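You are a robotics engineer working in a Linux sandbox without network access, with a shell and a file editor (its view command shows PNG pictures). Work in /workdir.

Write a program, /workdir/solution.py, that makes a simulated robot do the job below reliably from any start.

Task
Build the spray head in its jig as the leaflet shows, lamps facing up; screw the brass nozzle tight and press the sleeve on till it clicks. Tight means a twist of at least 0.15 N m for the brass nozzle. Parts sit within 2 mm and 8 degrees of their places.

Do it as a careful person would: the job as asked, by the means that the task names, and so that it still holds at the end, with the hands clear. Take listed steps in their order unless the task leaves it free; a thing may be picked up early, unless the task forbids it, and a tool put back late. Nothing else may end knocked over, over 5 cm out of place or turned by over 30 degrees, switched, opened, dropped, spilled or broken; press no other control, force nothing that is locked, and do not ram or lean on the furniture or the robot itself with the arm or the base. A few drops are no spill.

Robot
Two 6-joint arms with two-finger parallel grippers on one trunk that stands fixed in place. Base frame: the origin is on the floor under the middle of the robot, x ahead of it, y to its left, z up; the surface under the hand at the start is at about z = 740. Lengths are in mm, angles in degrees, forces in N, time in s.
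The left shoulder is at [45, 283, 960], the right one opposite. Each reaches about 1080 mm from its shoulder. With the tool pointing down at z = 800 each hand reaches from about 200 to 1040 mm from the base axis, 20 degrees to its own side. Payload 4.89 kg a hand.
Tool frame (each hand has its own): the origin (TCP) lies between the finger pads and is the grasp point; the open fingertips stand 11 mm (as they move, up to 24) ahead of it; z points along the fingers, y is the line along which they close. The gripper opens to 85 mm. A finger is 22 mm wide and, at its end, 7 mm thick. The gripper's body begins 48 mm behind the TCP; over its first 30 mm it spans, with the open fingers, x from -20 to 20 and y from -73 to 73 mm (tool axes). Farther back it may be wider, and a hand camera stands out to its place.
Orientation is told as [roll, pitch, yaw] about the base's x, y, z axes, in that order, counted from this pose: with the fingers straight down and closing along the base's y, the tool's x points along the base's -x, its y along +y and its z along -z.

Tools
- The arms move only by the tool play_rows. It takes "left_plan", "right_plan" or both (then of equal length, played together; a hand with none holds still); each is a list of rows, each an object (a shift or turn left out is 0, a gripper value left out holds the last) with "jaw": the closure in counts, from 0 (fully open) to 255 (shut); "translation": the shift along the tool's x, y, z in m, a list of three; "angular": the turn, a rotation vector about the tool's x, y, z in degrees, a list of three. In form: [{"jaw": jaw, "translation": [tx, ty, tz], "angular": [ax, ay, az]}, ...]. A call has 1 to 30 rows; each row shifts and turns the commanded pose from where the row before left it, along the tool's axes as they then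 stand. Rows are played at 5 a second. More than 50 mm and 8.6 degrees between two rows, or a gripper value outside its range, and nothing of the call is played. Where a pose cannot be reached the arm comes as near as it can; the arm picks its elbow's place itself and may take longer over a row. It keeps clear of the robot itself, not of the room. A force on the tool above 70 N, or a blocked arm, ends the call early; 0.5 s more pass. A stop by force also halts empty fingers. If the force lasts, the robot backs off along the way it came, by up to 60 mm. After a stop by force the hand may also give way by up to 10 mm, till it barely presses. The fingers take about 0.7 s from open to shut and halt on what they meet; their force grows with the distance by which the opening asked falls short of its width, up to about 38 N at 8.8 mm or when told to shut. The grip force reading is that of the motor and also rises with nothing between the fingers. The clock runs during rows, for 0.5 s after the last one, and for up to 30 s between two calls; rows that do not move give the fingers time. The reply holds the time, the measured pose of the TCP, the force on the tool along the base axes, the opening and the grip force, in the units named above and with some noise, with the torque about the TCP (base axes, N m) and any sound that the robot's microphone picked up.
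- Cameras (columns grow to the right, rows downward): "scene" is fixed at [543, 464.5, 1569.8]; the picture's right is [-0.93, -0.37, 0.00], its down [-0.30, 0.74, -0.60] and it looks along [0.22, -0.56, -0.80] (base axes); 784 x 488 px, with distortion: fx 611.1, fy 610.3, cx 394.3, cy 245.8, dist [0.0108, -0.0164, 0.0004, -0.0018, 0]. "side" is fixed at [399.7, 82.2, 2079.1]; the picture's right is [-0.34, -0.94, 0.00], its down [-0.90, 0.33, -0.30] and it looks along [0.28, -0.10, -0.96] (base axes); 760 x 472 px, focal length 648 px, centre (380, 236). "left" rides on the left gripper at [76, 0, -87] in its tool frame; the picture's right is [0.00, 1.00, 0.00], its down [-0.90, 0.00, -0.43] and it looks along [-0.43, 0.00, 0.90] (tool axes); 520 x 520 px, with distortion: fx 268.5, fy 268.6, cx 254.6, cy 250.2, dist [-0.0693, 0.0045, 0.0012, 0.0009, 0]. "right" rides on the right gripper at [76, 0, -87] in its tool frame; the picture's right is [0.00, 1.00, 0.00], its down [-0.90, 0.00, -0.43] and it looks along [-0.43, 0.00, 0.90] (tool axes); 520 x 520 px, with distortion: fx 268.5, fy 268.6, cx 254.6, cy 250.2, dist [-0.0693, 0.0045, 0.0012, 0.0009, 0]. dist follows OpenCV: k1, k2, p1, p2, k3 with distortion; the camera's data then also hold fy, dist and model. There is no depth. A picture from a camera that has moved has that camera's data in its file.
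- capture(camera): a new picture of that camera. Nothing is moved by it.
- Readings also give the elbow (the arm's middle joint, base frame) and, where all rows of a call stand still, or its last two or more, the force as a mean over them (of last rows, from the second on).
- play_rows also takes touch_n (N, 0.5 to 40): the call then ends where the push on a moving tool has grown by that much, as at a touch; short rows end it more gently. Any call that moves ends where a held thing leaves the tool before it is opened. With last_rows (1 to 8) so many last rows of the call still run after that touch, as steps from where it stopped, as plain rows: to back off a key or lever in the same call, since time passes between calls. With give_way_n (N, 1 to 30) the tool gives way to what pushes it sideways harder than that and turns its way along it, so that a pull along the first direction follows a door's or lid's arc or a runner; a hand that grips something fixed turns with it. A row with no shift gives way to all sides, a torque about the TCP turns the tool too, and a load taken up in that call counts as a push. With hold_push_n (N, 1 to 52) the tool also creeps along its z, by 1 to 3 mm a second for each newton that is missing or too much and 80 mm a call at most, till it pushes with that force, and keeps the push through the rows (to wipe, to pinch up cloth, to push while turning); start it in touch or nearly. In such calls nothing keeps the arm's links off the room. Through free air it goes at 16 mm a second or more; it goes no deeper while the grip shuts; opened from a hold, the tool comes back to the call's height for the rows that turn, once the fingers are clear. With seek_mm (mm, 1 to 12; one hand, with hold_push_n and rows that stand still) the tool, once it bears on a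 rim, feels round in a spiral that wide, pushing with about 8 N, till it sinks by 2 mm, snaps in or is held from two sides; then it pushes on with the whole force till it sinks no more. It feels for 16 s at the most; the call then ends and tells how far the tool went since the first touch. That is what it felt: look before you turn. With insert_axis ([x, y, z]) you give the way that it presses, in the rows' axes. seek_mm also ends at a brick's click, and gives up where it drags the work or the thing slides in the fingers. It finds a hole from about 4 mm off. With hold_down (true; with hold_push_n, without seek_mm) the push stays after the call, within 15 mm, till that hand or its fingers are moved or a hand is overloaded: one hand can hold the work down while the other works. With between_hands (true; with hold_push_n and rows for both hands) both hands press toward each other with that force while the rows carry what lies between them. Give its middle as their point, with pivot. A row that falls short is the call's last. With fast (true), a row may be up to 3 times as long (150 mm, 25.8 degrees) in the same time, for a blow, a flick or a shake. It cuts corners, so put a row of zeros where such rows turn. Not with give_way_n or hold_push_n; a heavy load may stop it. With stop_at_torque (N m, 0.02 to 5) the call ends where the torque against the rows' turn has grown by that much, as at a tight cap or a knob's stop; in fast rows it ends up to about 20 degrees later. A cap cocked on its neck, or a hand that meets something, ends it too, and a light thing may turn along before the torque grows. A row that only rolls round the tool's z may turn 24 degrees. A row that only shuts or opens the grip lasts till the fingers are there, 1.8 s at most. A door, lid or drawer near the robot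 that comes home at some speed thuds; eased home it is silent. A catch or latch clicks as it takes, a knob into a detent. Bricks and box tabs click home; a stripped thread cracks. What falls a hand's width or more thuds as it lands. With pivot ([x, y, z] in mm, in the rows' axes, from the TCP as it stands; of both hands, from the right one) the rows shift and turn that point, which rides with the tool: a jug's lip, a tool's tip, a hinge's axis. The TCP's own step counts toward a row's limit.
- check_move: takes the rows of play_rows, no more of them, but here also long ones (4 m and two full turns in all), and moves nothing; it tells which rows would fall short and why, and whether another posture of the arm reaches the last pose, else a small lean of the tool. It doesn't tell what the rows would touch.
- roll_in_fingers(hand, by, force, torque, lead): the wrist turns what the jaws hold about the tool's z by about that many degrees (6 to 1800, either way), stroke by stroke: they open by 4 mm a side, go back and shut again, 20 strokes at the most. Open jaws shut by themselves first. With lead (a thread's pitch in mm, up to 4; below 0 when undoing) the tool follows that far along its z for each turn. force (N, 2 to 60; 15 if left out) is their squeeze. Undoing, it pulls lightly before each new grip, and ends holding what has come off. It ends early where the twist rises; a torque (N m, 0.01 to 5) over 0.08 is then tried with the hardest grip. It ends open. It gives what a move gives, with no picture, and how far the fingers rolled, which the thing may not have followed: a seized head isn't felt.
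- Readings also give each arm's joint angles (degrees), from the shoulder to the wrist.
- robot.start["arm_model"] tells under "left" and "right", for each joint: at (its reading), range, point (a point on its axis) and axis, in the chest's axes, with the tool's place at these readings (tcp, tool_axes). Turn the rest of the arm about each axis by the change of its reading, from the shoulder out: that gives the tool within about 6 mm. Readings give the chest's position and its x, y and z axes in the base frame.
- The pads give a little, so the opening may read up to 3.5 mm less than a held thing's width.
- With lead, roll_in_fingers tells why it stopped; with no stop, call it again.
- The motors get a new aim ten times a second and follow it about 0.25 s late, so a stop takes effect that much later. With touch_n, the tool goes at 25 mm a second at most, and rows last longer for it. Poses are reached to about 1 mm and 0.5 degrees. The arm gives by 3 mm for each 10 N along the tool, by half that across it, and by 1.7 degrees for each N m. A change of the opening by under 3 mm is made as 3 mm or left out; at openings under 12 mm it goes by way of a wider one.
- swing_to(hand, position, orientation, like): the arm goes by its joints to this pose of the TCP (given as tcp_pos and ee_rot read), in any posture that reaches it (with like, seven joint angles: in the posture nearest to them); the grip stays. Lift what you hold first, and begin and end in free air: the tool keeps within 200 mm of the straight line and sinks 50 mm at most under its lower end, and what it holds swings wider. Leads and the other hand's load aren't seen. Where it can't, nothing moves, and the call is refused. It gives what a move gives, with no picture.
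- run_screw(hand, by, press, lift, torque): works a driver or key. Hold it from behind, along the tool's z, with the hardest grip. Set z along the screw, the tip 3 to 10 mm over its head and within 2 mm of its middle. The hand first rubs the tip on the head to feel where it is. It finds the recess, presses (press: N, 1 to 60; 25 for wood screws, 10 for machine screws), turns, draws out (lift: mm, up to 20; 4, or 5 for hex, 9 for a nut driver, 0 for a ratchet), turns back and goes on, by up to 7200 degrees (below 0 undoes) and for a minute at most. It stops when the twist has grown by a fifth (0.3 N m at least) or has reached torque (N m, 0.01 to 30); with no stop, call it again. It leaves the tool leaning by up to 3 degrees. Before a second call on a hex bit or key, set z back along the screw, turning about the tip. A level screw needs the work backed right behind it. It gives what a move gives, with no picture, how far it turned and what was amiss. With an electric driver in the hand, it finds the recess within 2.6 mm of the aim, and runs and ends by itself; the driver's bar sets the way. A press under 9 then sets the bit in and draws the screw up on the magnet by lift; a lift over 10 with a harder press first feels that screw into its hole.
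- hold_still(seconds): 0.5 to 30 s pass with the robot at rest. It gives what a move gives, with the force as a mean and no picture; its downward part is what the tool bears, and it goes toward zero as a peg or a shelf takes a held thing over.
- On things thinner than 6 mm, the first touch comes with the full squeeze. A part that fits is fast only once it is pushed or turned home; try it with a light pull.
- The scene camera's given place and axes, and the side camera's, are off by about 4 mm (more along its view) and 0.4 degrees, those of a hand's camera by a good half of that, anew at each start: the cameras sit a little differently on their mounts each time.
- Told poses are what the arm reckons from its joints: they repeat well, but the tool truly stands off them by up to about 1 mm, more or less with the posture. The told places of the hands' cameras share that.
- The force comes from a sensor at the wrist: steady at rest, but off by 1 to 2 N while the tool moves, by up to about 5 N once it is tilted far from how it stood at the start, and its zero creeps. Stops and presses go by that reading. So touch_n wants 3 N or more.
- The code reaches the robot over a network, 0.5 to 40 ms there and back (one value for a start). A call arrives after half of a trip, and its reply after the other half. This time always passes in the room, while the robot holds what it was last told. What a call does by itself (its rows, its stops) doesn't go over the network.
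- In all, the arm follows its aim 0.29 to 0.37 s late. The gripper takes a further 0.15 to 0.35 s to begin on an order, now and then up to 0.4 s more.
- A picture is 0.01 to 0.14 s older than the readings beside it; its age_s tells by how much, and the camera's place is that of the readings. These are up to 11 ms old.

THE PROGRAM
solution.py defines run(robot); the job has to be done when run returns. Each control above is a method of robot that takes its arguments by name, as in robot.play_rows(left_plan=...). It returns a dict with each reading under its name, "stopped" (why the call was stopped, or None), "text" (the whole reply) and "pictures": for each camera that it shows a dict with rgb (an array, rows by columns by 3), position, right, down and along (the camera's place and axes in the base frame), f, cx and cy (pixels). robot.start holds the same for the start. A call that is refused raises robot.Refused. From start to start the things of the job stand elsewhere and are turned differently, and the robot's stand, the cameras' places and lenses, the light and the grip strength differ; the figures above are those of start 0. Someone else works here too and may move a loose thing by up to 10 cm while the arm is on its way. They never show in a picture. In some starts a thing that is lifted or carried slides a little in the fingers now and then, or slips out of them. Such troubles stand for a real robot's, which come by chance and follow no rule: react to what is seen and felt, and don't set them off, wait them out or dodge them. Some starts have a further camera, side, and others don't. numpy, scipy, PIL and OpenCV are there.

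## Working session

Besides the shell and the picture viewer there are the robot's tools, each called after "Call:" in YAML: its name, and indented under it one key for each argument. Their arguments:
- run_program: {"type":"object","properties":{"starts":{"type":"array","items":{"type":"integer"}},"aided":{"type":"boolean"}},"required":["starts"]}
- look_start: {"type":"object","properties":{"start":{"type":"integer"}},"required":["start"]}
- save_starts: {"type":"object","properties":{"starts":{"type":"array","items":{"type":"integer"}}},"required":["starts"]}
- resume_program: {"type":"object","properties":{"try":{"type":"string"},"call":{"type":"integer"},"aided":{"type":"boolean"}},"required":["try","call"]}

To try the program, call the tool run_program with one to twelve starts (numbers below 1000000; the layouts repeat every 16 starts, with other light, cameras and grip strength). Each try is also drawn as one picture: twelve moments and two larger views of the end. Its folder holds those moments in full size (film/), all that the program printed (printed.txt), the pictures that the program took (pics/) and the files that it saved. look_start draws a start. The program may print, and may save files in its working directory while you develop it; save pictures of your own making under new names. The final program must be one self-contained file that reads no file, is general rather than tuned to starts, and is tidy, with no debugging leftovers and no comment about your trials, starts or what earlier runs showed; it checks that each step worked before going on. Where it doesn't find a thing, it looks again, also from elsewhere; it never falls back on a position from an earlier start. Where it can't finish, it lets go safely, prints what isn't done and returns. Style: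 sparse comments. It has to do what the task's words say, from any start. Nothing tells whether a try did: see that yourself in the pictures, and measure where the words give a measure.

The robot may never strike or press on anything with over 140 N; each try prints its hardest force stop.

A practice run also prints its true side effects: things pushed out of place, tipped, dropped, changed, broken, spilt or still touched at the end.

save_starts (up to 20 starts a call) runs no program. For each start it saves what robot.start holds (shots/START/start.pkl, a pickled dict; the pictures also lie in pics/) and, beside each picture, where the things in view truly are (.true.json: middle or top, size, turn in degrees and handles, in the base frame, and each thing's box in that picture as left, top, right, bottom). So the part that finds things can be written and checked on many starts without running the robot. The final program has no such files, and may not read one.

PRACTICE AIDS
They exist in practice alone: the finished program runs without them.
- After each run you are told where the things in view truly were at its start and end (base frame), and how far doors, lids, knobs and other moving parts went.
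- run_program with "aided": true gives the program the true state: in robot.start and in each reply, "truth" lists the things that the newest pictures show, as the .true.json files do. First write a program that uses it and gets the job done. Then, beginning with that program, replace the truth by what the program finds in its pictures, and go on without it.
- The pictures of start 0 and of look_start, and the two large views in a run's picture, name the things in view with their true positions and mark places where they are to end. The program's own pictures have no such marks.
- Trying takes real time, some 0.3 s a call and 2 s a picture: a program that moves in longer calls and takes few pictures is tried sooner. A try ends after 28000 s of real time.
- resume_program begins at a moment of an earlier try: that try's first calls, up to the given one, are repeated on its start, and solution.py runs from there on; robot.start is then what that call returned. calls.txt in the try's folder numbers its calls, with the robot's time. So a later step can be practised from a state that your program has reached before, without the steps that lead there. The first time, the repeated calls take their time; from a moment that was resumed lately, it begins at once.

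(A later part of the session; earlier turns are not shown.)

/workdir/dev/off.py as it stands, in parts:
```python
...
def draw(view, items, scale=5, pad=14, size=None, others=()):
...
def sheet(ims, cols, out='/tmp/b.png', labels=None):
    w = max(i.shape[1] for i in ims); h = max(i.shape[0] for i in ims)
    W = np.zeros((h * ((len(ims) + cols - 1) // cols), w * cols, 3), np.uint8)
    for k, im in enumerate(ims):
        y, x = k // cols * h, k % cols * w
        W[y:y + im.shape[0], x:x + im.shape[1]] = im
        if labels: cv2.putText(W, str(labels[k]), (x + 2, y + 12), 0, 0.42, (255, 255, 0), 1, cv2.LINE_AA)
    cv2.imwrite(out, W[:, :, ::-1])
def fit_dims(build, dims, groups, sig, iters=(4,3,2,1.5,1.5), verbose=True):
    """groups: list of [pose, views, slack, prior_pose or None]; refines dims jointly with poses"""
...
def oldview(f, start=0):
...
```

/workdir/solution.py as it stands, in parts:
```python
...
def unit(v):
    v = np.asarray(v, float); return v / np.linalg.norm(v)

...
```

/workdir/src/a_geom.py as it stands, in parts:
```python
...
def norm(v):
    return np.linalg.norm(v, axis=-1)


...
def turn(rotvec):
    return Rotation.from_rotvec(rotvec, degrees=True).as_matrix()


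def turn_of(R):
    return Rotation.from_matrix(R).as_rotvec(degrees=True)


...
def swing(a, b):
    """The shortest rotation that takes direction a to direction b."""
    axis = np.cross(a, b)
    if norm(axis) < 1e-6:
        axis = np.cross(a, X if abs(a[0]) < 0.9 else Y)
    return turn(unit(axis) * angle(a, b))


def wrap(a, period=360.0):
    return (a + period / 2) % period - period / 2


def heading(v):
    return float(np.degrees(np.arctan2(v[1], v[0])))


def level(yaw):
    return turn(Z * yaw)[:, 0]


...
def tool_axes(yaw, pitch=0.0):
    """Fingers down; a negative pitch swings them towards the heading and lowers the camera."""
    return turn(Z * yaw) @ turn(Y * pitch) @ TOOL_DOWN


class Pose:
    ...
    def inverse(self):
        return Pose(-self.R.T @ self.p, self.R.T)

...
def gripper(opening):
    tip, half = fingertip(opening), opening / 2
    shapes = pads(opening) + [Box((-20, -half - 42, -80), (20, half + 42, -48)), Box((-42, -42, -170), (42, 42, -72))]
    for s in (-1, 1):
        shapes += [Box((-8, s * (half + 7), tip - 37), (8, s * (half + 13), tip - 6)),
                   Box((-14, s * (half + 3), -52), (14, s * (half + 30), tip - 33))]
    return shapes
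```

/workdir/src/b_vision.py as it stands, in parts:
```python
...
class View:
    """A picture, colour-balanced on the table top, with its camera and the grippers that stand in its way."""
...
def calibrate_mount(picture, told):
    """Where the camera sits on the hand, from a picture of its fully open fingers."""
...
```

```bash
cd /workdir; cat > src/d_hand.py <<'EOF'


# ---------------------------------------------------------------- the arms

def camera_pose(picture):
    R = np.array([picture["right"], picture["down"], picture["along"]], float).T
    return Pose(picture["position"], Rotation.from_matrix(R).as_matrix())


def jaw_for(opening):
    return int(np.clip(round((85.3 - opening) * 3), 0, 255))


class Hand:
    def __init__(self, rig, name):
        start = rig.robot.start
        self.rig, self.name, self.side = rig, name, 1 if name == "left" else -1
        self.shoulder = np.add(start["chest position"], start["arm_model"][name]["point"][0])
        self.read(start)
        self.aim, self.doubt = self.pose, 1.0
        picture = start["pictures"][name]
        self.told_mount = self.pose.inverse() @ camera_pose(picture)
        self.mount, self.mount_fit = calibrate_mount(picture, self.told_mount)

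    def read(self, reply):
        def value(key):
            return np.array(reply[f"{self.name}_{key}"], float)
        self.pose = Pose(value("tcp_pos"), Rotation.from_euler("xyz", value("ee_rot"), degrees=True).as_matrix() @ TOOL_DOWN)
        self.opening, self.squeeze, self.torque = float(value("opening")), float(value("grip_force")), value("wrist_torque")
        self.force = value("mean force" if f"{self.name}_mean force" in reply else "contact_force")

    def posture(self, pose):
        """How far the arm is stretched at a pose, the heading of its plane, and the turn of its last joint."""
        wrist = pose.p - 242 * pose.axis - self.shoulder
        plane = heading(wrist) + self.side * np.degrees(np.arcsin(134 / max(norm(wrist[:2]), 135)))
        across = level(plane + 90)
        outward = unit(np.cross(pose.axis, across))
        roll = heading((-pose.R[:, 0] @ outward, pose.R[:, 1] @ outward * -1))
        return norm(wrist - 100 * outward + self.side * 134 * across), plane, roll

    def reaches(self, pose):
        stretch, _, roll = self.posture(pose)
        return 260 < stretch < 800 and abs(roll) < 166

    def facing(self, point):
        return self.posture(Pose(point, TOOL_DOWN))[1]

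    def unwound(self, pose):
        """The pose as place, lean and yaw, with the yaw counted the way that the wrist can turn."""
        lean = swing(-Z, pose.axis)
        _, plane, roll = self.posture(pose)
        yaw = heading(-(lean.T @ pose.R)[:, 0])
        return np.r_[pose.p, turn_of(lean), plane + roll + wrap(yaw - plane - roll)]

    def path(self, goals, stride, least=1):
        poses, start = [], self.aim
        for goal in goals:
            a, b = self.unwound(start), self.unwound(goal)
            count = max(norm(b[:3] - a[:3]) / stride, (norm(b[3:6] - a[3:6]) + abs(b[6] - a[6])) / 8.4, least)
            for q in np.linspace(a, b, int(np.ceil(count)) + 1)[1:]:
                poses.append(Pose(q[:3], turn(q[3:6]) @ tool_axes(q[6])))
            start = goal
        return poses

    def row_to(self, pose):
        step, self.aim = self.aim.inverse() @ pose, pose
        self.doubt += (norm(step.p) / 40) ** 2 + (norm(turn_of(step.R)) / 30) ** 2
        return {"translation": (step.p / 1000).tolist(), "angular": turn_of(step.R).tolist()}

    def track(self, trust):
        """Rows add to the commanded pose, which is not told: follow it through the noisy poses reached."""
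        off = np.r_[self.pose.p - self.aim.p, turn_of(self.pose.R @ self.aim.R.T)]
        if not trust or norm(off[:3]) > 4 or norm(off[3:]) > 2:
            self.aim, self.doubt = self.pose, 1.0
            return
        gain = self.doubt / (self.doubt + 1)
        self.aim = Pose(self.aim.p + gain * off[:3], turn(gain * off[3:]) @ self.aim.R)
        self.doubt = gain + 0.05

    def move(self, *goals, stride=45.0, opening=None, **options):
        return self.rig.move({self: goals}, stride, {self: opening}, **options)

    def wait(self, rows=2, opening=None, **options):
        return self.rig.play({self: [self.aim] * rows}, {self: opening}, **options)

    def call(self, control, **arguments):
        reply = getattr(self.rig.robot, control)(hand=self.name, **arguments)
        self.rig.read(reply)
        self.track(False)
        return reply

    def look(self):
        picture = self.rig.robot.capture(camera=self.name)["pictures"][self.name]
        tool = camera_pose(picture) @ self.told_mount.inverse()
        other = self.rig.other(self)
        view = View(picture, tool @ self.mount, [(gripper(self.opening), tool), (gripper(other.opening), other.pose)])
        view.tool = tool
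        return view


class Rig:
    def __init__(self, robot):
        self.robot = robot
        self.hands = [Hand(self, "left"), Hand(self, "right")]

    def other(self, hand):
        return self.hands[hand is self.hands[0]]

    def read(self, reply):
        for hand in self.hands:
            hand.read(reply)

    def play(self, paths, openings={}, **options):
        count = max(len(path) for path in paths.values())
        for first in range(0, count, 30):
            plans = {}
            for hand, path in paths.items():
                rows = [hand.row_to(path[min(i, len(path) - 1)]) for i in range(first, min(first + 30, count))]
                if openings.get(hand) is not None:
                    rows[0]["jaw"] = jaw_for(openings[hand])
                plans[hand.name + "_plan"] = rows
            reply = self.robot.play_rows(**plans, **options)
            self.read(reply)
            for hand in paths:
                hand.track(not reply["stopped"] and "hold_push_n" not in options)
            if reply["stopped"]:
                break
        return reply

    def move(self, goals, stride=45.0, openings={}, **options):
        """Takes each hand through its poses and lets it come to rest."""
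        paths = {hand: hand.path(poses, stride) for hand, poses in goals.items()}
        return self.play({hand: path + path[-1:] for hand, path in paths.items()}, openings, **options)
EOF
cat > dev/hook.py <<'EOF'


import pickle as _pk, time as _tm
np.set_printoptions(suppress=True, precision=2, linewidth=200)
_log = dict(views=[], notes=[])
_look = Hand.look
def _hooked(self):
    v = _look(self); o = self.rig.other(self); pic = _last_pic[0]
    v.index = len(_log['views'])
    _pk.dump(dict(name=self.name, pic={k: pic[k] for k in pic}, tool=(v.tool.p, v.tool.R), mount=(self.mount.p, self.mount.R), opening=self.opening,
                  other=(o.pose.p, o.pose.R, o.opening), truth=dict(_truth)), open('view%03d.pkl' % v.index, 'wb'))
    _log['views'].append(1)
    return v
Hand.look = _hooked
_last_pic = [None]; _truth = {}
class _Spy:
    def __init__(s, robot):
        s._r = robot; s.start = robot.start; s.Refused = robot.Refused; s._see(robot.start); s.n = 0; s.t = 0
        s.f = open('trace.txt', 'w')
    def _see(s, r):
        for t in r.get('truth') or []:
            if isinstance(t, dict): _truth[t['name']] = t
    def __getattr__(s, k):
        f = getattr(s._r, k)
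        def g(**kw):
            r = f(**kw); s._see(r); s.n += 1; s.t = r.get('t', s.t)
            if k == 'capture':
                _last_pic[0] = r['pictures'][kw['camera']]
                s.f.write('%d capture %s view%03d\n' % (s.n, kw['camera'], len(_log['views'])))
            elif k != 'check_move':
                hs = [h for h in ('left', 'right') if h + '_plan' in kw or kw.get('hand') == h]
                opts = {a: b for a, b in kw.items() if not a.endswith('_plan')}
                s.f.write('%d t%.1f %s %s %s' % (s.n, s.t, k, opts or '', ' | '.join('%s n%d %s %s F%s T%s o%s g%s' % (h[0], len(kw.get(h + '_plan', [])), r[h + '_tcp_pos'], r[h + '_ee_rot'], r[h + '_contact_force'], r[h + '_wrist_torque'], r[h + '_opening'], r[h + '_grip_force']) for h in hs)))
                known = ('stopped', 'text', 't', 'pictures', 'truth', 'chest position', 'chest axes')
                extra = {a: b for a, b in r.items() if a not in known and not any(a == h + '_' + x for h in ('left', 'right') for x in ('tcp_pos', 'ee_rot', 'contact_force', 'wrist_torque', 'opening', 'grip_force', 'joint angles', 'elbow', 'mean force'))}
                s.f.write((' STOP ' + str(r['stopped']) if r['stopped'] else '') + (' EXTRA ' + str(extra) if extra else '') + '\n')
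            s.f.flush()
            return r
        return g
_spy = [None]
def note(*a):
    _spy[0].f.write('   # ' + ' '.join(str(np.round(x, 2)) if isinstance(x, (float, np.ndarray, np.floating)) else str(x) for x in a) + '\n'); _spy[0].f.flush()
_run = run
def run(robot):
    _spy[0] = _Spy(robot)
    _run(_spy[0])
EOF
cat > dev/build.sh <<'EOF'
#!/bin/bash
# build.sh            -> final; build.sh dev [extra.py] -> with logging hook
cd /workdir
if [ "$1" = dev ]; then cat src/*.py $2 dev/hook.py > solution.py; else cat src/*.py | grep -v '^\s*note(' > solution.py; fi
python3 -c "import ast;ast.parse(open('solution.py').read())" && wc -l solution.py
EOF
chmod +x dev/build.sh
cat > dev/e4.py <<'EOF'

def run(robot):
    rig = Rig(robot)
    for h in rig.hands: note(h.name, h.mount.p - h.told_mount.p, h.mount_fit.score, h.mount_fit.share, h.posture(h.pose), robot.start[h.name + '_joint angles'])
    for x in (400, 690):
        rig.move({h: [Pose((x, 220 * h.side, 1000), tool_axes(0))] for h in rig.hands})
        for h in rig.hands: h.look()
    print('ok')
EOF
cat >> dev/off.py <<'EOF'
def note(*a): pass
def loadview(f):
    d = pickle.load(open(f, 'rb')); tool = Pose(*d['tool'])
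    v = View(d['pic'], tool @ Pose(*d['mount']), [(gripper(d['opening']), tool), (gripper(d['other'][2]), Pose(*d['other'][:2]))])
    v.tool, v.truth, v.name, v.opening, v.mount = tool, d['truth'], d['name'], d['opening'], Pose(*d['mount'])
    return v
EOF
dev/build.sh dev dev/e4.py
```

```text
701 solution.py
```

Call:
run_program:
  starts: [0,1,2,3,4,5,6,7]
  aided: true

```text
start 0: the program ran to its end; ended at 5 s after 6 calls; force stops 0; side effects: none; picture: runs/005_start0/film.png
truly, at the start (base frame, mm): head body middle [729.0, -52.0, 768.0], turned 79.0 degrees; lamp ring middle [761.0, 179.0, 760.0], turned -99.0 degrees; lens ring middle [844.0, 245.0, 756.0], turned -99.0 degrees; strainer middle [778.0, 76.0, 752.0], turned 70.0 degrees; swirl core middle [810.0, -115.0, 746.0], turned 82.0 degrees; brass nozzle middle [698.0, 75.0, 751.0], turned 128.0 degrees; head sleeve middle [630.0, -372.0, 759.0], turned -121.0 degrees; kitting board middle [708.0, -173.0, 747.0], turned -87.0 degrees; kitting board middle [802.0, 211.0, 752.0], turned -99.0 degrees
truly, at the end (base frame, mm): head body middle [729.0, -52.0, 768.0], turned 79.0 degrees; lamp ring middle [761.0, 179.0, 760.0], turned -99.0 degrees; lens ring middle [844.0, 245.0, 756.0], turned -99.0 degrees; strainer middle [778.0, 76.0, 752.0], turned 70.0 degrees; swirl core middle [810.0, -115.0, 746.0], turned 82.0 degrees; brass nozzle middle [698.0, 75.0, 751.0], turned 128.0 degrees; head sleeve middle [630.0, -372.0, 759.0], turned -121.0 degrees; kitting board middle [708.0, -173.0, 747.0], turned -87.0 degrees; kitting board middle [802.0, 211.0, 752.0], turned -99.0 degrees; leaflet middle [1066.0, 68.0, 873.0], turned -89.0 degrees
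ok

start 1: the program ran to its end; ended at 6 s after 6 calls; force stops 0; side effects: none; picture: runs/005_start1/film.png
truly, at the start (base frame, mm): head body middle [719.0, 101.0, 768.0], turned -167.0 degrees; lamp ring middle [783.0, 275.0, 760.0], turned -115.0 degrees; lens ring middle [881.0, 315.0, 756.0], turned -115.0 degrees; strainer middle [710.0, 289.0, 752.0], turned -88.0 degrees; swirl core middle [914.0, 127.0, 749.0], turned 108.0 degrees; brass nozzle middle [853.0, -160.0, 759.0], turned -82.0 degrees; head sleeve middle [682.0, 9.0, 759.0], turned 14.0 degrees; kitting board middle [832.0, 294.0, 752.0], turned -115.0 degrees
truly, at the end (base frame, mm): head body middle [719.0, 101.0, 768.0], turned -167.0 degrees; lamp ring middle [783.0, 275.0, 760.0], turned -115.0 degrees; lens ring middle [881.0, 315.0, 756.0], turned -115.0 degrees; strainer middle [710.0, 289.0, 752.0], turned -88.0 degrees; swirl core middle [914.0, 127.0, 749.0], turned 108.0 degrees; brass nozzle middle [853.0, -160.0, 759.0], turned -82.0 degrees; head sleeve middle [682.0, 9.0, 759.0], turned 14.0 degrees; kitting board middle [832.0, 294.0, 752.0], turned -115.0 degrees; kitting board middle [837.0, -93.0, 747.0], turned -86.0 degrees; leaflet middle [1071.0, 116.0, 873.0], turned -86.0 degrees
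ok

start 2: the program ran to its end; ended at 6 s after 6 calls; force stops 0; side effects: none; picture: runs/005_start2/film.png
truly, at the start (base frame, mm): head body middle [798.0, 128.0, 768.0], turned 174.0 degrees; lamp ring middle [618.0, 241.0, 760.0], turned -67.0 degrees; lens ring middle [654.0, 341.0, 756.0], turned -67.0 degrees; strainer middle [620.0, 379.0, 746.0], turned -149.0 degrees; swirl core middle [852.0, -61.0, 749.0], turned -27.0 degrees; brass nozzle middle [679.0, 6.0, 755.0], turned 137.0 degrees; head sleeve middle [585.0, 76.0, 759.0], turned 150.0 degrees; kitting board middle [680.0, -83.0, 747.0], turned -82.0 degrees; kitting board middle [637.0, 290.0, 752.0], turned -67.0 degrees
truly, at the end (base frame, mm): head body middle [798.0, 128.0, 768.0], turned 174.0 degrees; lamp ring middle [618.0, 241.0, 760.0], turned -67.0 degrees; lens ring middle [654.0, 341.0, 756.0], turned -67.0 degrees; strainer middle [620.0, 379.0, 746.0], turned -149.0 degrees; swirl core middle [852.0, -61.0, 749.0], turned -27.0 degrees; brass nozzle middle [679.0, 6.0, 755.0], turned 137.0 degrees; head sleeve middle [585.0, 76.0, 759.0], turned 150.0 degrees; kitting board middle [637.0, 290.0, 752.0], turned -67.0 degrees; kitting board middle [680.0, -83.0, 747.0], turned -82.0 degrees; leaflet middle [1005.0, 98.0, 873.0], turned -94.0 degrees; sleeves carton middle [1023.0, -402.0, 845.0], turned -92.0 degrees; lenses carton middle [1023.0, -408.0, 775.0], turned -90.0 degrees
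ok

start 3: the program ran to its end; ended at 5 s after 6 calls; force stops 0; side effects: none; picture: runs/005_start3/film.png
truly, at the start (base frame, mm): head body middle [839.0, 128.0, 768.0], turned 63.0 degrees; lamp ring middle [681.0, 158.0, 760.0], turned -85.0 degrees; lens ring middle [747.0, 242.0, 756.0], turned -85.0 degrees; strainer middle [676.0, 42.0, 752.0], turned 111.0 degrees; swirl core middle [870.0, 6.0, 749.0], turned -90.0 degrees; brass nozzle middle [797.0, -304.0, 751.0], turned -53.0 degrees; head sleeve middle [626.0, -86.0, 763.0], turned 132.0 degrees; kitting board middle [702.0, -149.0, 747.0], turned -103.0 degrees; kitting board middle [714.0, 199.0, 752.0], turned -85.0 degrees
truly, at the end (base frame, mm): head body middle [839.0, 128.0, 768.0], turned 63.0 degrees; lamp ring middle [681.0, 158.0, 760.0], turned -85.0 degrees; lens ring middle [747.0, 242.0, 756.0], turned -85.0 degrees; strainer middle [676.0, 42.0, 752.0], turned 111.0 degrees; swirl core middle [870.0, 6.0, 749.0], turned -90.0 degrees; brass nozzle middle [797.0, -304.0, 751.0], turned -53.0 degrees; head sleeve middle [626.0, -86.0, 763.0], turned 132.0 degrees; kitting board middle [714.0, 199.0, 752.0], turned -85.0 degrees; kitting board middle [702.0, -149.0, 747.0], turned -103.0 degrees; leaflet middle [1048.0, -81.0, 873.0], turned -90.0 degrees
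ok

start 4: the program ran to its end; ended at 6 s after 6 calls; force stops 0; side effects: none; picture: runs/005_start4/film.png
truly, at the start (base frame, mm): head body middle [933.0, 100.0, 768.0], turned -85.0 degrees; lamp ring middle [758.0, 211.0, 760.0], turned -70.0 degrees; lens ring middle [798.0, 309.0, 756.0], turned -70.0 degrees; strainer middle [934.0, 149.0, 752.0], turned 97.0 degrees; swirl core middle [756.0, -130.0, 757.0], turned 105.0 degrees; brass nozzle middle [883.0, -162.0, 759.0], turned 125.0 degrees; head sleeve middle [711.0, 8.0, 759.0], turned -157.0 degrees; kitting board middle [779.0, 259.0, 752.0], turned -70.0 degrees; kitting board middle [816.0, -151.0, 747.0], turned -75.0 degrees
truly, at the end (base frame, mm): head body middle [933.0, 100.0, 768.0], turned -85.0 degrees; lamp ring middle [758.0, 211.0, 760.0], turned -70.0 degrees; lens ring middle [798.0, 309.0, 756.0], turned -70.0 degrees; strainer middle [934.0, 149.0, 752.0], turned 97.0 degrees; swirl core middle [756.0, -130.0, 757.0], turned 105.0 degrees; brass nozzle middle [883.0, -162.0, 759.0], turned 125.0 degrees; head sleeve middle [711.0, 8.0, 759.0], turned -157.0 degrees; kitting board middle [779.0, 259.0, 752.0], turned -70.0 degrees; kitting board middle [816.0, -151.0, 747.0], turned -75.0 degrees
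ok

start 5: the program ran to its end; ended at 6 s after 6 calls; force stops 0; side effects: none; picture: runs/005_start5/film.png
truly, at the start (base frame, mm): head body middle [827.0, 38.0, 768.0], turned 98.0 degrees; lamp ring middle [708.0, 206.0, 760.0], turned -95.0 degrees; lens ring middle [786.0, 278.0, 756.0], turned -95.0 degrees; strainer middle [847.0, 324.0, 752.0], turned 122.0 degrees; swirl core middle [580.0, 84.0, 749.0], turned -12.0 degrees; brass nozzle middle [608.0, -112.0, 751.0], turned 0.0 degrees; head sleeve middle [774.0, -216.0, 767.0], turned -96.0 degrees; kitting board middle [761.0, -143.0, 747.0], turned -106.0 degrees; kitting board middle [747.0, 241.0, 752.0], turned -95.0 degrees
truly, at the end (base frame, mm): head body middle [827.0, 38.0, 768.0], turned 98.0 degrees; lamp ring middle [708.0, 206.0, 760.0], turned -95.0 degrees; lens ring middle [786.0, 278.0, 756.0], turned -95.0 degrees; strainer middle [847.0, 324.0, 752.0], turned 122.0 degrees; swirl core middle [580.0, 84.0, 749.0], turned -12.0 degrees; brass nozzle middle [608.0, -112.0, 751.0], turned 0.0 degrees; head sleeve middle [774.0, -216.0, 767.0], turned -96.0 degrees; kitting board middle [747.0, 241.0, 752.0], turned -95.0 degrees; kitting board middle [761.0, -143.0, 747.0], turned -106.0 degrees; leaflet middle [1007.0, 103.0, 873.0], turned -88.0 degrees; sleeves carton middle [1023.0, -452.0, 845.0], turned -92.0 degrees
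ok

start 6: the program ran to its end; ended at 5 s after 6 calls; force stops 0; side effects: none; picture: runs/005_start6/film.png
truly, at the start (base frame, mm): head body middle [829.0, -26.0, 768.0], turned 25.0 degrees; lamp ring middle [711.0, 58.0, 760.0], turned -90.0 degrees; lens ring middle [784.0, 136.0, 756.0], turned -90.0 degrees; strainer middle [677.0, -49.0, 752.0], turned 77.0 degrees; swirl core middle [676.0, -227.0, 749.0], turned 10.0 degrees; brass nozzle middle [669.0, -129.0, 751.0], turned -137.0 degrees; head sleeve middle [810.0, -421.0, 759.0], turned -111.0 degrees; kitting board middle [748.0, 96.0, 752.0], turned -90.0 degrees; kitting board middle [783.0, -280.0, 747.0], turned -90.0 degrees
truly, at the end (base frame, mm): head body middle [829.0, -26.0, 768.0], turned 25.0 degrees; lamp ring middle [711.0, 58.0, 760.0], turned -90.0 degrees; lens ring middle [784.0, 136.0, 756.0], turned -90.0 degrees; strainer middle [677.0, -49.0, 752.0], turned 77.0 degrees; swirl core middle [676.0, -227.0, 749.0], turned 10.0 degrees; brass nozzle middle [669.0, -129.0, 751.0], turned -137.0 degrees; head sleeve middle [810.0, -421.0, 759.0], turned -111.0 degrees; kitting board middle [783.0, -280.0, 747.0], turned -90.0 degrees; kitting board middle [748.0, 96.0, 752.0], turned -90.0 degrees; leaflet middle [990.0, -220.0, 873.0], turned -95.0 degrees
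ok

start 7: the program ran to its end; ended at 5 s after 6 calls; force stops 0; side effects: none; picture: runs/005_start7/film.png
truly, at the start (base frame, mm): head body middle [698.0, 435.0, 768.0], turned -137.0 degrees; lamp ring middle [611.0, 195.0, 760.0], turned -77.0 degrees; lens ring middle [664.0, 287.0, 756.0], turned -77.0 degrees; strainer middle [601.0, -43.0, 752.0], turned -26.0 degrees; swirl core middle [823.0, 293.0, 749.0], turned 133.0 degrees; brass nozzle middle [627.0, 96.0, 751.0], turned 86.0 degrees; head sleeve middle [611.0, -180.0, 759.0], turned 50.0 degrees; kitting board middle [733.0, -80.0, 747.0], turned -90.0 degrees; kitting board middle [638.0, 240.0, 752.0], turned -77.0 degrees; leaflet middle [961.0, 9.0, 873.0], turned -85.0 degrees
truly, at the end (base frame, mm): head body middle [698.0, 435.0, 768.0], turned -137.0 degrees; lamp ring middle [611.0, 195.0, 760.0], turned -77.0 degrees; lens ring middle [664.0, 287.0, 756.0], turned -77.0 degrees; strainer middle [601.0, -43.0, 752.0], turned -26.0 degrees; swirl core middle [823.0, 293.0, 749.0], turned 133.0 degrees; brass nozzle middle [627.0, 96.0, 751.0], turned 86.0 degrees; head sleeve middle [611.0, -180.0, 759.0], turned 50.0 degrees; kitting board middle [638.0, 240.0, 752.0], turned -77.0 degrees; kitting board middle [733.0, -80.0, 747.0], turned -90.0 degrees; leaflet middle [961.0, 9.0, 873.0], turned -85.0 degrees; sleeves carton middle [1023.0, -402.0, 845.0], turned -92.0 degrees; lenses carton middle [1023.0, -408.0, 775.0], turned -90.0 degrees
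ok
```

```bash
cd /workdir; ls runs; ls runs/*start1; cat runs/*start1/trace.txt
```

```text
002_start0
003_start0
004_start0
005_start0
005_start1
005_start2
005_start3
005_start4
005_start5
005_start6
005_start7
calls.txt
film
film.png
pics
printed.txt
solution.py
trace.txt
view000.pkl
view001.pkl
view002.pkl
view003.pkl
   # left [ 0.66 -0.32  0.89] 0.51 0.98 (np.float64(489.7337972089187), np.float64(17.8601435327901), -17.86018712226346) [-17.9, 6.8, 0.0, 106.5, 113.4, 90.1, -17.9]
   # right [4.2  1.83 3.19] 0.43 1.0 (np.float64(578.9138987090481), np.float64(16.85458128299223), -16.95456644098627) [16.9, 7.8, 0.0, 89.8, 97.7, 90.0, 16.9]
1 t2.9 play_rows  l n8 [399.4, 220.5, 999.9] [0.1, -0.2, 0.1] F[-0.4, 0.5, -0.3] T[-0.07, -0.05, 0.0] o85.3 g0.1 | r n8 [399.9, -220.0, 999.7] [0.1, -0.1, 0.0] F[0.1, 0.0, 0.3] T[0.02, 0.03, -0.01] o85.3 g0.1 EXTRA {"left joints allow a turn about the tool's z of": [180.0, -160.0], "right joints allow a turn about the tool's z of": [160.0, -180.0]}
2 capture left view000
3 capture right view001
4 t5.5 play_rows  l n8 [690.4, 219.9, 999.2] [-0.2, 0.2, 0.0] F[-0.7, 0.1, -0.2] T[-0.03, -0.11, -0.01] o85.3 g0.1 | r n8 [690.4, -220.0, 999.8] [0.1, 0.0, -0.1] F[-0.1, 0.1, 0.3] T[-0.03, -0.03, -0.01] o85.3 g0.2 EXTRA {"left joints allow a turn about the tool's z of": [180.0, -170.0], "right joints allow a turn about the tool's z of": [170.0, -180.0]}
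5 capture left view002
6 capture right view003
```

Call:
run_program:
  starts: [8,9,10,11,12,13,14,15]
  aided: true

```text
start 8: the program ran to its end; ended at 6 s after 6 calls; force stops 0; side effects: none; picture: runs/006_start8/film.png
truly, at the start (base frame, mm): head body middle [733.0, 82.0, 768.0], turned 179.0 degrees; lamp ring middle [726.0, 235.0, 760.0], turned -106.0 degrees; lens ring middle [817.0, 289.0, 756.0], turned -106.0 degrees; strainer middle [963.0, -172.0, 752.0], turned -74.0 degrees; swirl core middle [775.0, -165.0, 757.0], turned -44.0 degrees; brass nozzle middle [705.0, -86.0, 751.0], turned -119.0 degrees; head sleeve middle [944.0, 44.0, 759.0], turned 13.0 degrees; kitting board middle [771.0, 261.0, 752.0], turned -106.0 degrees; kitting board middle [824.0, -149.0, 747.0], turned -95.0 degrees
truly, at the end (base frame, mm): head body middle [733.0, 82.0, 768.0], turned 179.0 degrees; lamp ring middle [726.0, 235.0, 760.0], turned -106.0 degrees; lens ring middle [817.0, 289.0, 756.0], turned -106.0 degrees; strainer middle [963.0, -172.0, 752.0], turned -74.0 degrees; swirl core middle [775.0, -165.0, 757.0], turned -44.0 degrees; brass nozzle middle [705.0, -86.0, 751.0], turned -119.0 degrees; head sleeve middle [944.0, 44.0, 759.0], turned 13.0 degrees; kitting board middle [771.0, 261.0, 752.0], turned -106.0 degrees; kitting board middle [824.0, -149.0, 747.0], turned -95.0 degrees
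ok

start 9: the program ran to its end; ended at 7 s after 6 calls; force stops 0; side effects: none; picture: runs/006_start9/film.png
truly, at the start (base frame, mm): head body middle [650.0, 67.0, 768.0], turned -20.0 degrees; lamp ring middle [815.0, 116.0, 760.0], turned -76.0 degrees; lens ring middle [866.0, 209.0, 756.0], turned -76.0 degrees; strainer middle [711.0, 144.0, 752.0], turned 111.0 degrees; swirl core middle [581.0, -133.0, 749.0], turned -88.0 degrees; brass nozzle middle [893.0, -115.0, 751.0], turned 12.0 degrees; head sleeve middle [879.0, -22.0, 759.0], turned -44.0 degrees; kitting board middle [840.0, 162.0, 752.0], turned -76.0 degrees; kitting board middle [783.0, -180.0, 747.0], turned -90.0 degrees
truly, at the end (base frame, mm): head body middle [650.0, 67.0, 768.0], turned -20.0 degrees; lamp ring middle [815.0, 116.0, 760.0], turned -76.0 degrees; lens ring middle [866.0, 209.0, 756.0], turned -76.0 degrees; strainer middle [711.0, 144.0, 752.0], turned 111.0 degrees; swirl core middle [581.0, -133.0, 749.0], turned -88.0 degrees; brass nozzle middle [893.0, -115.0, 751.0], turned 12.0 degrees; head sleeve middle [879.0, -22.0, 759.0], turned -44.0 degrees; kitting board middle [783.0, -180.0, 747.0], turned -90.0 degrees; kitting board middle [840.0, 162.0, 752.0], turned -76.0 degrees; leaflet middle [1064.0, 74.0, 873.0], turned -92.0 degrees
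ok

start 10: the program ran to its end; ended at 6 s after 6 calls; force stops 0; side effects: none; picture: runs/006_start10/film.png
truly, at the start (base frame, mm): head body middle [965.0, 156.0, 768.0], turned 137.0 degrees; lamp ring middle [679.0, 76.0, 760.0], turned -120.0 degrees; lens ring middle [780.0, 107.0, 756.0], turned -120.0 degrees; strainer middle [647.0, -221.0, 752.0], turned -143.0 degrees; swirl core middle [766.0, -185.0, 749.0], turned 13.0 degrees; brass nozzle middle [796.0, -298.0, 759.0], turned -58.0 degrees; head sleeve middle [637.0, -75.0, 759.0], turned 144.0 degrees; kitting board middle [782.0, -304.0, 747.0], turned -105.0 degrees; kitting board middle [729.0, 91.0, 752.0], turned -120.0 degrees
truly, at the end (base frame, mm): head body middle [965.0, 156.0, 768.0], turned 137.0 degrees; lamp ring middle [679.0, 76.0, 760.0], turned -120.0 degrees; lens ring middle [780.0, 107.0, 756.0], turned -120.0 degrees; strainer middle [647.0, -221.0, 752.0], turned -143.0 degrees; swirl core middle [766.0, -185.0, 749.0], turned 13.0 degrees; brass nozzle middle [796.0, -298.0, 759.0], turned -58.0 degrees; head sleeve middle [637.0, -75.0, 759.0], turned 144.0 degrees; kitting board middle [782.0, -304.0, 747.0], turned -105.0 degrees; kitting board middle [729.0, 91.0, 752.0], turned -120.0 degrees; leaflet middle [1029.0, -123.0, 873.0], turned -82.0 degrees
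ok

start 11: the program ran to its end; ended at 5 s after 6 calls; force stops 0; side effects: none; picture: runs/006_start11/film.png
truly, at the start (base frame, mm): head body middle [969.0, 186.0, 768.0], turned 115.0 degrees; lamp ring middle [762.0, 95.0, 760.0], turned -105.0 degrees; lens ring middle [851.0, 152.0, 756.0], turned -105.0 degrees; strainer middle [943.0, -82.0, 752.0], turned 98.0 degrees; swirl core middle [785.0, -300.0, 757.0], turned -64.0 degrees; brass nozzle middle [914.0, -125.0, 751.0], turned 67.0 degrees; head sleeve middle [675.0, -191.0, 759.0], turned -62.0 degrees; kitting board middle [806.0, 122.0, 752.0], turned -105.0 degrees; kitting board middle [844.0, -254.0, 747.0], turned -98.0 degrees
truly, at the end (base frame, mm): head body middle [969.0, 186.0, 768.0], turned 115.0 degrees; lamp ring middle [762.0, 95.0, 760.0], turned -105.0 degrees; lens ring middle [851.0, 152.0, 756.0], turned -105.0 degrees; strainer middle [943.0, -82.0, 752.0], turned 98.0 degrees; swirl core middle [785.0, -300.0, 757.0], turned -64.0 degrees; brass nozzle middle [914.0, -125.0, 751.0], turned 67.0 degrees; head sleeve middle [675.0, -191.0, 759.0], turned -62.0 degrees; kitting board middle [806.0, 122.0, 752.0], turned -105.0 degrees; kitting board middle [844.0, -254.0, 747.0], turned -98.0 degrees; leaflet middle [1064.0, -178.0, 873.0], turned -90.0 degrees
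ok

start 12: the program ran to its end; ended at 5 s after 6 calls; force stops 0; side effects: none; picture: runs/006_start12/film.png
truly, at the start (base frame, mm): head body middle [415.0, 47.0, 768.0], turned 143.0 degrees; lamp ring middle [655.0, 134.0, 760.0], turned -89.0 degrees; lens ring middle [725.0, 213.0, 756.0], turned -89.0 degrees; strainer middle [542.0, -58.0, 752.0], turned 159.0 degrees; swirl core middle [803.0, 24.0, 749.0], turned -172.0 degrees; brass nozzle middle [581.0, -123.0, 751.0], turned -178.0 degrees; head sleeve middle [647.0, -322.0, 759.0], turned -102.0 degrees; kitting board middle [690.0, 172.0, 752.0], turned -89.0 degrees; kitting board middle [683.0, -180.0, 747.0], turned -90.0 degrees
truly, at the end (base frame, mm): head body middle [415.0, 47.0, 768.0], turned 143.0 degrees; lamp ring middle [655.0, 134.0, 760.0], turned -89.0 degrees; lens ring middle [725.0, 213.0, 756.0], turned -89.0 degrees; strainer middle [542.0, -58.0, 752.0], turned 159.0 degrees; swirl core middle [803.0, 24.0, 749.0], turned -172.0 degrees; brass nozzle middle [581.0, -123.0, 751.0], turned -178.0 degrees; head sleeve middle [647.0, -322.0, 759.0], turned -102.0 degrees; kitting board middle [683.0, -180.0, 747.0], turned -90.0 degrees; kitting board middle [690.0, 172.0, 752.0], turned -89.0 degrees; leaflet middle [928.0, -105.0, 873.0], turned -89.0 degrees; sleeves carton middle [973.0, -502.0, 845.0], turned -92.0 degrees
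ok

start 13: the program ran to its end; ended at 5 s after 6 calls; force stops 0; side effects: none; picture: runs/006_start13/film.png
truly, at the start (base frame, mm): head body middle [946.0, 189.0, 768.0], turned -72.0 degrees; lamp ring middle [797.0, 232.0, 760.0], turned -90.0 degrees; lens ring middle [869.0, 310.0, 756.0], turned -90.0 degrees; strainer middle [759.0, 79.0, 752.0], turned 57.0 degrees; swirl core middle [722.0, 215.0, 749.0], turned -102.0 degrees; brass nozzle middle [900.0, 41.0, 751.0], turned -50.0 degrees; head sleeve middle [683.0, 70.0, 759.0], turned -74.0 degrees; kitting board middle [833.0, 270.0, 752.0], turned -90.0 degrees; kitting board middle [833.0, -80.0, 747.0], turned -90.0 degrees
truly, at the end (base frame, mm): head body middle [946.0, 189.0, 768.0], turned -72.0 degrees; lamp ring middle [797.0, 232.0, 760.0], turned -90.0 degrees; lens ring middle [869.0, 310.0, 756.0], turned -90.0 degrees; strainer middle [759.0, 79.0, 752.0], turned 57.0 degrees; swirl core middle [722.0, 215.0, 749.0], turned -102.0 degrees; brass nozzle middle [900.0, 41.0, 751.0], turned -50.0 degrees; head sleeve middle [683.0, 70.0, 759.0], turned -74.0 degrees; kitting board middle [833.0, 270.0, 752.0], turned -90.0 degrees; kitting board middle [833.0, -80.0, 747.0], turned -90.0 degrees
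ok

start 14: the program ran to its end; ended at 5 s after 6 calls; force stops 0; side effects: none; picture: runs/006_start14/film.png
truly, at the start (base frame, mm): head body middle [811.0, 161.0, 768.0], turned 21.0 degrees; lamp ring middle [648.0, 66.0, 760.0], turned -89.0 degrees; lens ring middle [719.0, 145.0, 756.0], turned -89.0 degrees; strainer middle [684.0, 5.0, 752.0], turned -164.0 degrees; swirl core middle [697.0, -379.0, 749.0], turned 11.0 degrees; brass nozzle middle [887.0, -119.0, 751.0], turned -98.0 degrees; head sleeve middle [597.0, -147.0, 759.0], turned -161.0 degrees; kitting board middle [684.0, 104.0, 752.0], turned -89.0 degrees; kitting board middle [783.0, -230.0, 747.0], turned -90.0 degrees
truly, at the end (base frame, mm): head body middle [811.0, 161.0, 768.0], turned 21.0 degrees; lamp ring middle [648.0, 66.0, 760.0], turned -89.0 degrees; lens ring middle [719.0, 145.0, 756.0], turned -89.0 degrees; strainer middle [684.0, 5.0, 752.0], turned -164.0 degrees; swirl core middle [697.0, -379.0, 749.0], turned 11.0 degrees; brass nozzle middle [887.0, -119.0, 751.0], turned -98.0 degrees; head sleeve middle [597.0, -147.0, 759.0], turned -161.0 degrees; kitting board middle [783.0, -230.0, 747.0], turned -90.0 degrees; kitting board middle [684.0, 104.0, 752.0], turned -89.0 degrees; leaflet middle [1038.0, -136.0, 873.0], turned -88.0 degrees
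ok

start 15: the program ran to its end; ended at 6 s after 6 calls; force stops 0; side effects: none; picture: runs/006_start15/film.png
truly, at the start (base frame, mm): head body middle [764.0, 417.0, 768.0], turned 3.0 degrees; lamp ring middle [709.0, 235.0, 760.0], turned -91.0 degrees; lens ring middle [782.0, 312.0, 756.0], turned -91.0 degrees; strainer middle [635.0, 153.0, 752.0], turned 92.0 degrees; swirl core middle [591.0, 111.0, 749.0], turned 87.0 degrees; brass nozzle middle [682.0, -25.0, 755.0], turned 82.0 degrees; head sleeve middle [840.0, 29.0, 758.0], turned -141.0 degrees; kitting board middle [726.0, -114.0, 747.0], turned -82.0 degrees; kitting board middle [745.0, 272.0, 752.0], turned -91.0 degrees
truly, at the end (base frame, mm): head body middle [764.0, 417.0, 768.0], turned 3.0 degrees; lamp ring middle [709.0, 235.0, 760.0], turned -91.0 degrees; lens ring middle [782.0, 312.0, 756.0], turned -91.0 degrees; strainer middle [635.0, 153.0, 752.0], turned 92.0 degrees; swirl core middle [591.0, 111.0, 749.0], turned 87.0 degrees; brass nozzle middle [682.0, -25.0, 755.0], turned 82.0 degrees; head sleeve middle [840.0, 29.0, 758.0], turned -141.0 degrees; kitting board middle [745.0, 272.0, 752.0], turned -91.0 degrees; kitting board middle [726.0, -114.0, 747.0], turned -82.0 degrees; leaflet middle [984.0, 169.0, 873.0], turned -97.0 degrees; sleeves carton middle [1023.0, -402.0, 845.0], turned -92.0 degrees; lenses carton middle [1023.0, -408.0, 775.0], turned -90.0 degrees
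ok
```

```bash
cd /workdir; for k in 8 9 10 11 12 13 14 15; do stat -c '%y %n' runs/006_start$k/trace.txt; done; grep -h '#' runs/00[56]_start*/trace.txt | cut -c1-50 | paste - - ; cat > /tmp/t.py <<'EOF'
exec(open('/workdir/dev/off.py').read())
vs=[loadview(f'/workdir/runs/005_start6/view00{k}.pkl') for k in range(4)]
print(vs[0].truth.keys())
sheet([np.clip(v.image,0,255).astype(np.uint8)[::-1,::-1] for v in (vs[2],vs[3],vs[0],vs[1])],2)
EOF
python3 /tmp/t.py
```

```text
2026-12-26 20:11:38.061985507 +0000 runs/006_start8/trace.txt
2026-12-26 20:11:38.989985539 +0000 runs/006_start9/trace.txt
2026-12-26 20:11:38.721985530 +0000 runs/006_start10/trace.txt
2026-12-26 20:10:51.225983893 +0000 runs/006_start11/trace.txt
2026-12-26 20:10:49.945983849 +0000 runs/006_start12/trace.txt
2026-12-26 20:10:51.357983897 +0000 runs/006_start13/trace.txt
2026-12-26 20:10:52.005983920 +0000 runs/006_start14/trace.txt
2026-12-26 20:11:37.257985479 +0000 runs/006_start15/trace.txt
   # left [0.5  0.65 1.98] 0.46 1.0 (np.float64(48	   # right [0.21 1.62 0.33] 0.48 0.98 (np.float64(
   # left [ 0.66 -0.32  0.89] 0.51 0.98 (np.float6	   # right [4.2  1.83 3.19] 0.43 1.0 (np.float64(5
   # left [ 1.06  1.64 -5.85] 0.48 1.0 (np.float64	   # right [ 2.98  1.58 -0.93] 0.48 0.98 (np.float
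   # left [1.5  0.06 1.95] 0.5 0.98 (np.float64(52	   # right [-0.47  1.58 -3.66] 0.49 0.97 (np.float
   # left [-1.31  0.78  3.12] 0.44 0.97 (np.float6	   # right [ 1.99 -1.65 -2.3 ] 0.4 0.98 (np.float6
   # left [-0.1  -1.61  1.81] 0.47 0.98 (np.float6	   # right [-1.8  -3.11 -1.19] 0.48 0.98 (np.float
   # left [-0.22 -0.3   3.75] 0.44 0.98 (np.float6	   # right [-0.5   1.01 -0.15] 0.41 0.95 (np.float
   # left [-0.48  2.49 -1.76] 0.5 0.98 (np.float64	   # right [ 0.97 -0.84  0.37] 0.42 0.98 (np.float
   # left [ 0.95 -1.72 -1.59] 0.56 1.0 (np.float64	   # right [-2.78 -1.18  4.34] 0.48 0.98 (np.float
   # left [-1.83 -2.21  1.49] 0.49 0.97 (np.float6	   # right [ 0.51 -0.03  1.52] 0.43 0.98 (np.float
   # left [ 3.07 -1.85 -0.78] 0.55 0.97 (np.float6	   # right [ 1.08  1.58 -0.78] 0.41 0.98 (np.float
   # left [ 1.28  0.29 -0.43] 0.46 0.98 (np.float6	   # right [-1.67 -2.12  5.5 ] 0.45 0.98 (np.float
   # left [ 2.55 -0.32 -4.89] 0.56 0.98 (np.float6	   # right [-3.52 -0.05  1.58] 0.47 0.97 (np.float
   # left [ 2.23 -0.71  0.21] 0.46 0.97 (np.float6	   # right [-0.62  0.85 -4.63] 0.54 0.97 (np.float
   # left [-0.34 -1.57 -0.32] 0.46 0.97 (np.float6	   # right [ 1.55  1.4  -1.9 ] 0.41 0.98 (np.float
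   # left [ 1.66 -2.98 -4.38] 0.54 0.98 (np.float6	   # right [-0.71  1.07  2.02] 0.39 0.95 (np.float
dict_keys(['head body', 'lamp ring', 'lens ring', 'strainer', 'swirl core', 'brass nozzle', 'head sleeve', 'kitting board'])
```

View /tmp/b.png

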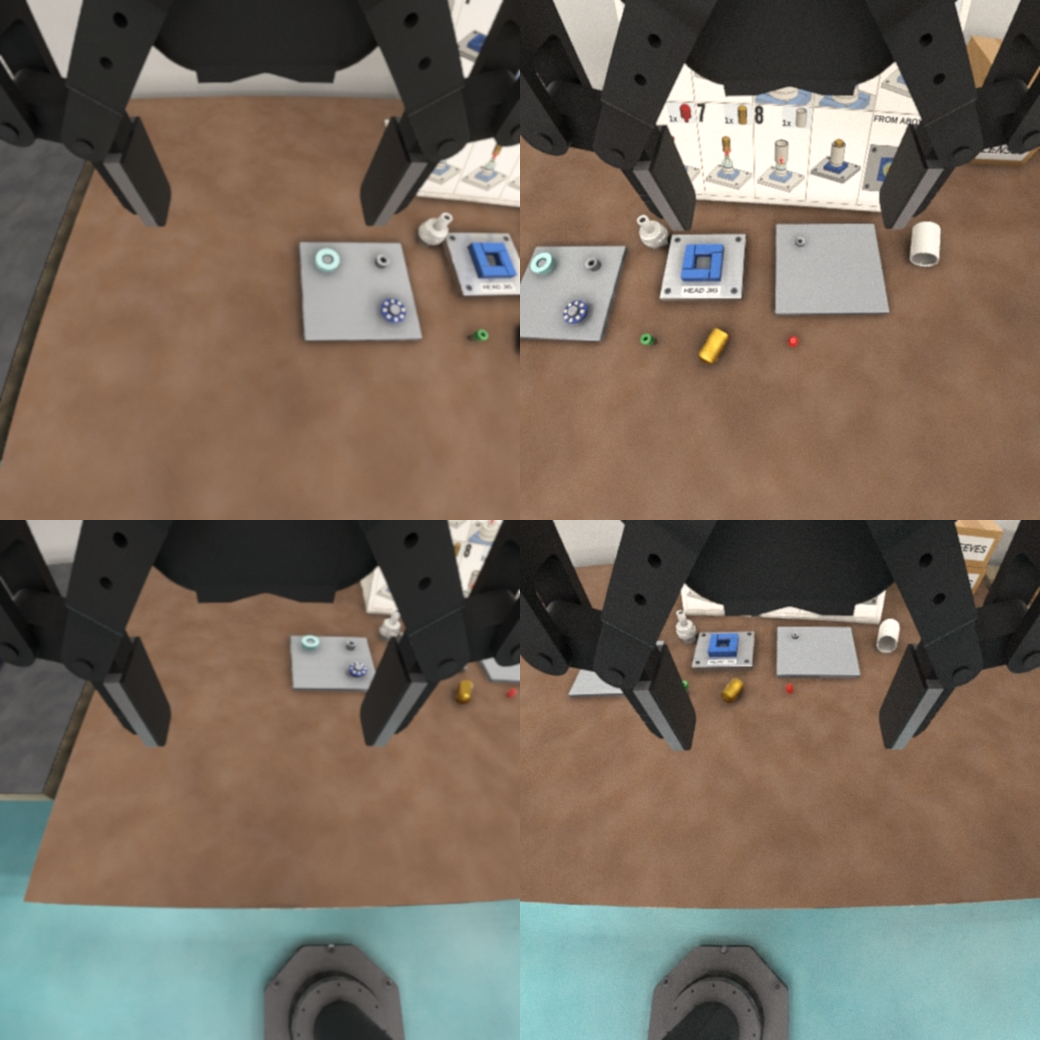

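```bash
cd /workdir; python3 -c "
import json,glob
for f in glob.glob('shots/7/pics/*.true.json'):
    for t in json.load(open(f))['things']:
        if 'leaf' in t['name'] or 'carton' in t['name']: print(t)
"; cat > /tmp/t.py <<'EOF'
exec(open('/workdir/dev/off.py').read())
vs=[oldview(f'/workdir/runs/004_start0/pics/0{k}_right.png') for k in (67,70,72)]
def jig(out, pocket, top, plate, px, y0, y1):
    return [Frame(out, pocket, plate, top), Box((-px, y0, 0), (px, y1, plate), 'steel')]
class Frame:
    def __init__(s, out, pocket, low, high):
        s.walls = [Box((-out, pocket, low), (out, out, high), 'blue', 90*k) for k in range(4)]
        rows=[]
        for k in range(4):
            R=turn(Z*90*k)
            for u in np.linspace(-.9,.9,12):
                rows += [np.array([(out*u,out,high),X,Y,Z])@R.T, np.array([(out*u,out,low),X,Y,-Z])@R.T, np.array([(pocket*u,pocket,high),X,-Y,Z])@R.T]
            for u in np.linspace(.2,.8,3):
                rows += [np.array([(out,out,low+u*(high-low)),Z,X,Y])@R.T]
        s.fixed=Edges(*np.array(rows).transpose(1,0,2), np.full(len(rows),'blue'))
    def edges(s,eye): return s.fixed
    def hides(s,p,e,m): return np.any([w.hides(p,e,m) for w in s.walls],0)
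g=[[Pose((832,-6,740)),vs,(5,5,3,.3,.3,3),Pose((832,-6,740))]]
d=fit_dims(jig,[26,11.6,22,12,50,-55,55],g,[1,.5,1,1,3,3,3],iters=(6,6,4,3,2,1.5,1.5))
print(g[0][0].p, turn_of(g[0][0].R))
sheet([draw(v,[(jig(*d),g[0][0])],size=500) for v in vs],3)
EOF
python3 /tmp/t.py
```

```text
{'name': 'leaflet', 'centre': [961.0, 9.0, 873.0], 'size': [420.0, 193.0, 265.0], 'yaw': -85.0, 'tilt': 0, 'foot_top_z': [740.0, 1005.0], 'box': [357, 273, 583, 472]}
{'name': 'leaflet', 'centre': [961.0, 9.0, 873.0], 'size': [420.0, 193.0, 265.0], 'yaw': -85.0, 'tilt': 0, 'foot_top_z': [740.0, 1005.0], 'box': [484, 82, 790, 410]}
{'name': 'leaflet', 'centre': [961.0, 9.0, 873.0], 'size': [420.0, 193.0, 265.0], 'yaw': -85.0, 'tilt': 0, 'foot_top_z': [740.0, 1005.0], 'box': [142, 353, 451, 538]}
{'name': 'leaflet', 'centre': [961.0, 9.0, 873.0], 'size': [420.0, 193.0, 265.0], 'yaw': -85.0, 'tilt': 0, 'foot_top_z': [740.0, 1005.0], 'box': [-7, 335, 210, 532]}
dims [ 26.5   11.43  21.96  11.82  50.58 -55.71  55.43] +- [0.04 0.06 0.68 0.68 0.13 0.15 0.13] rms 0.54
[831.91  -5.56 739.89] [ 0.   -0.06 -0.1 ]
```

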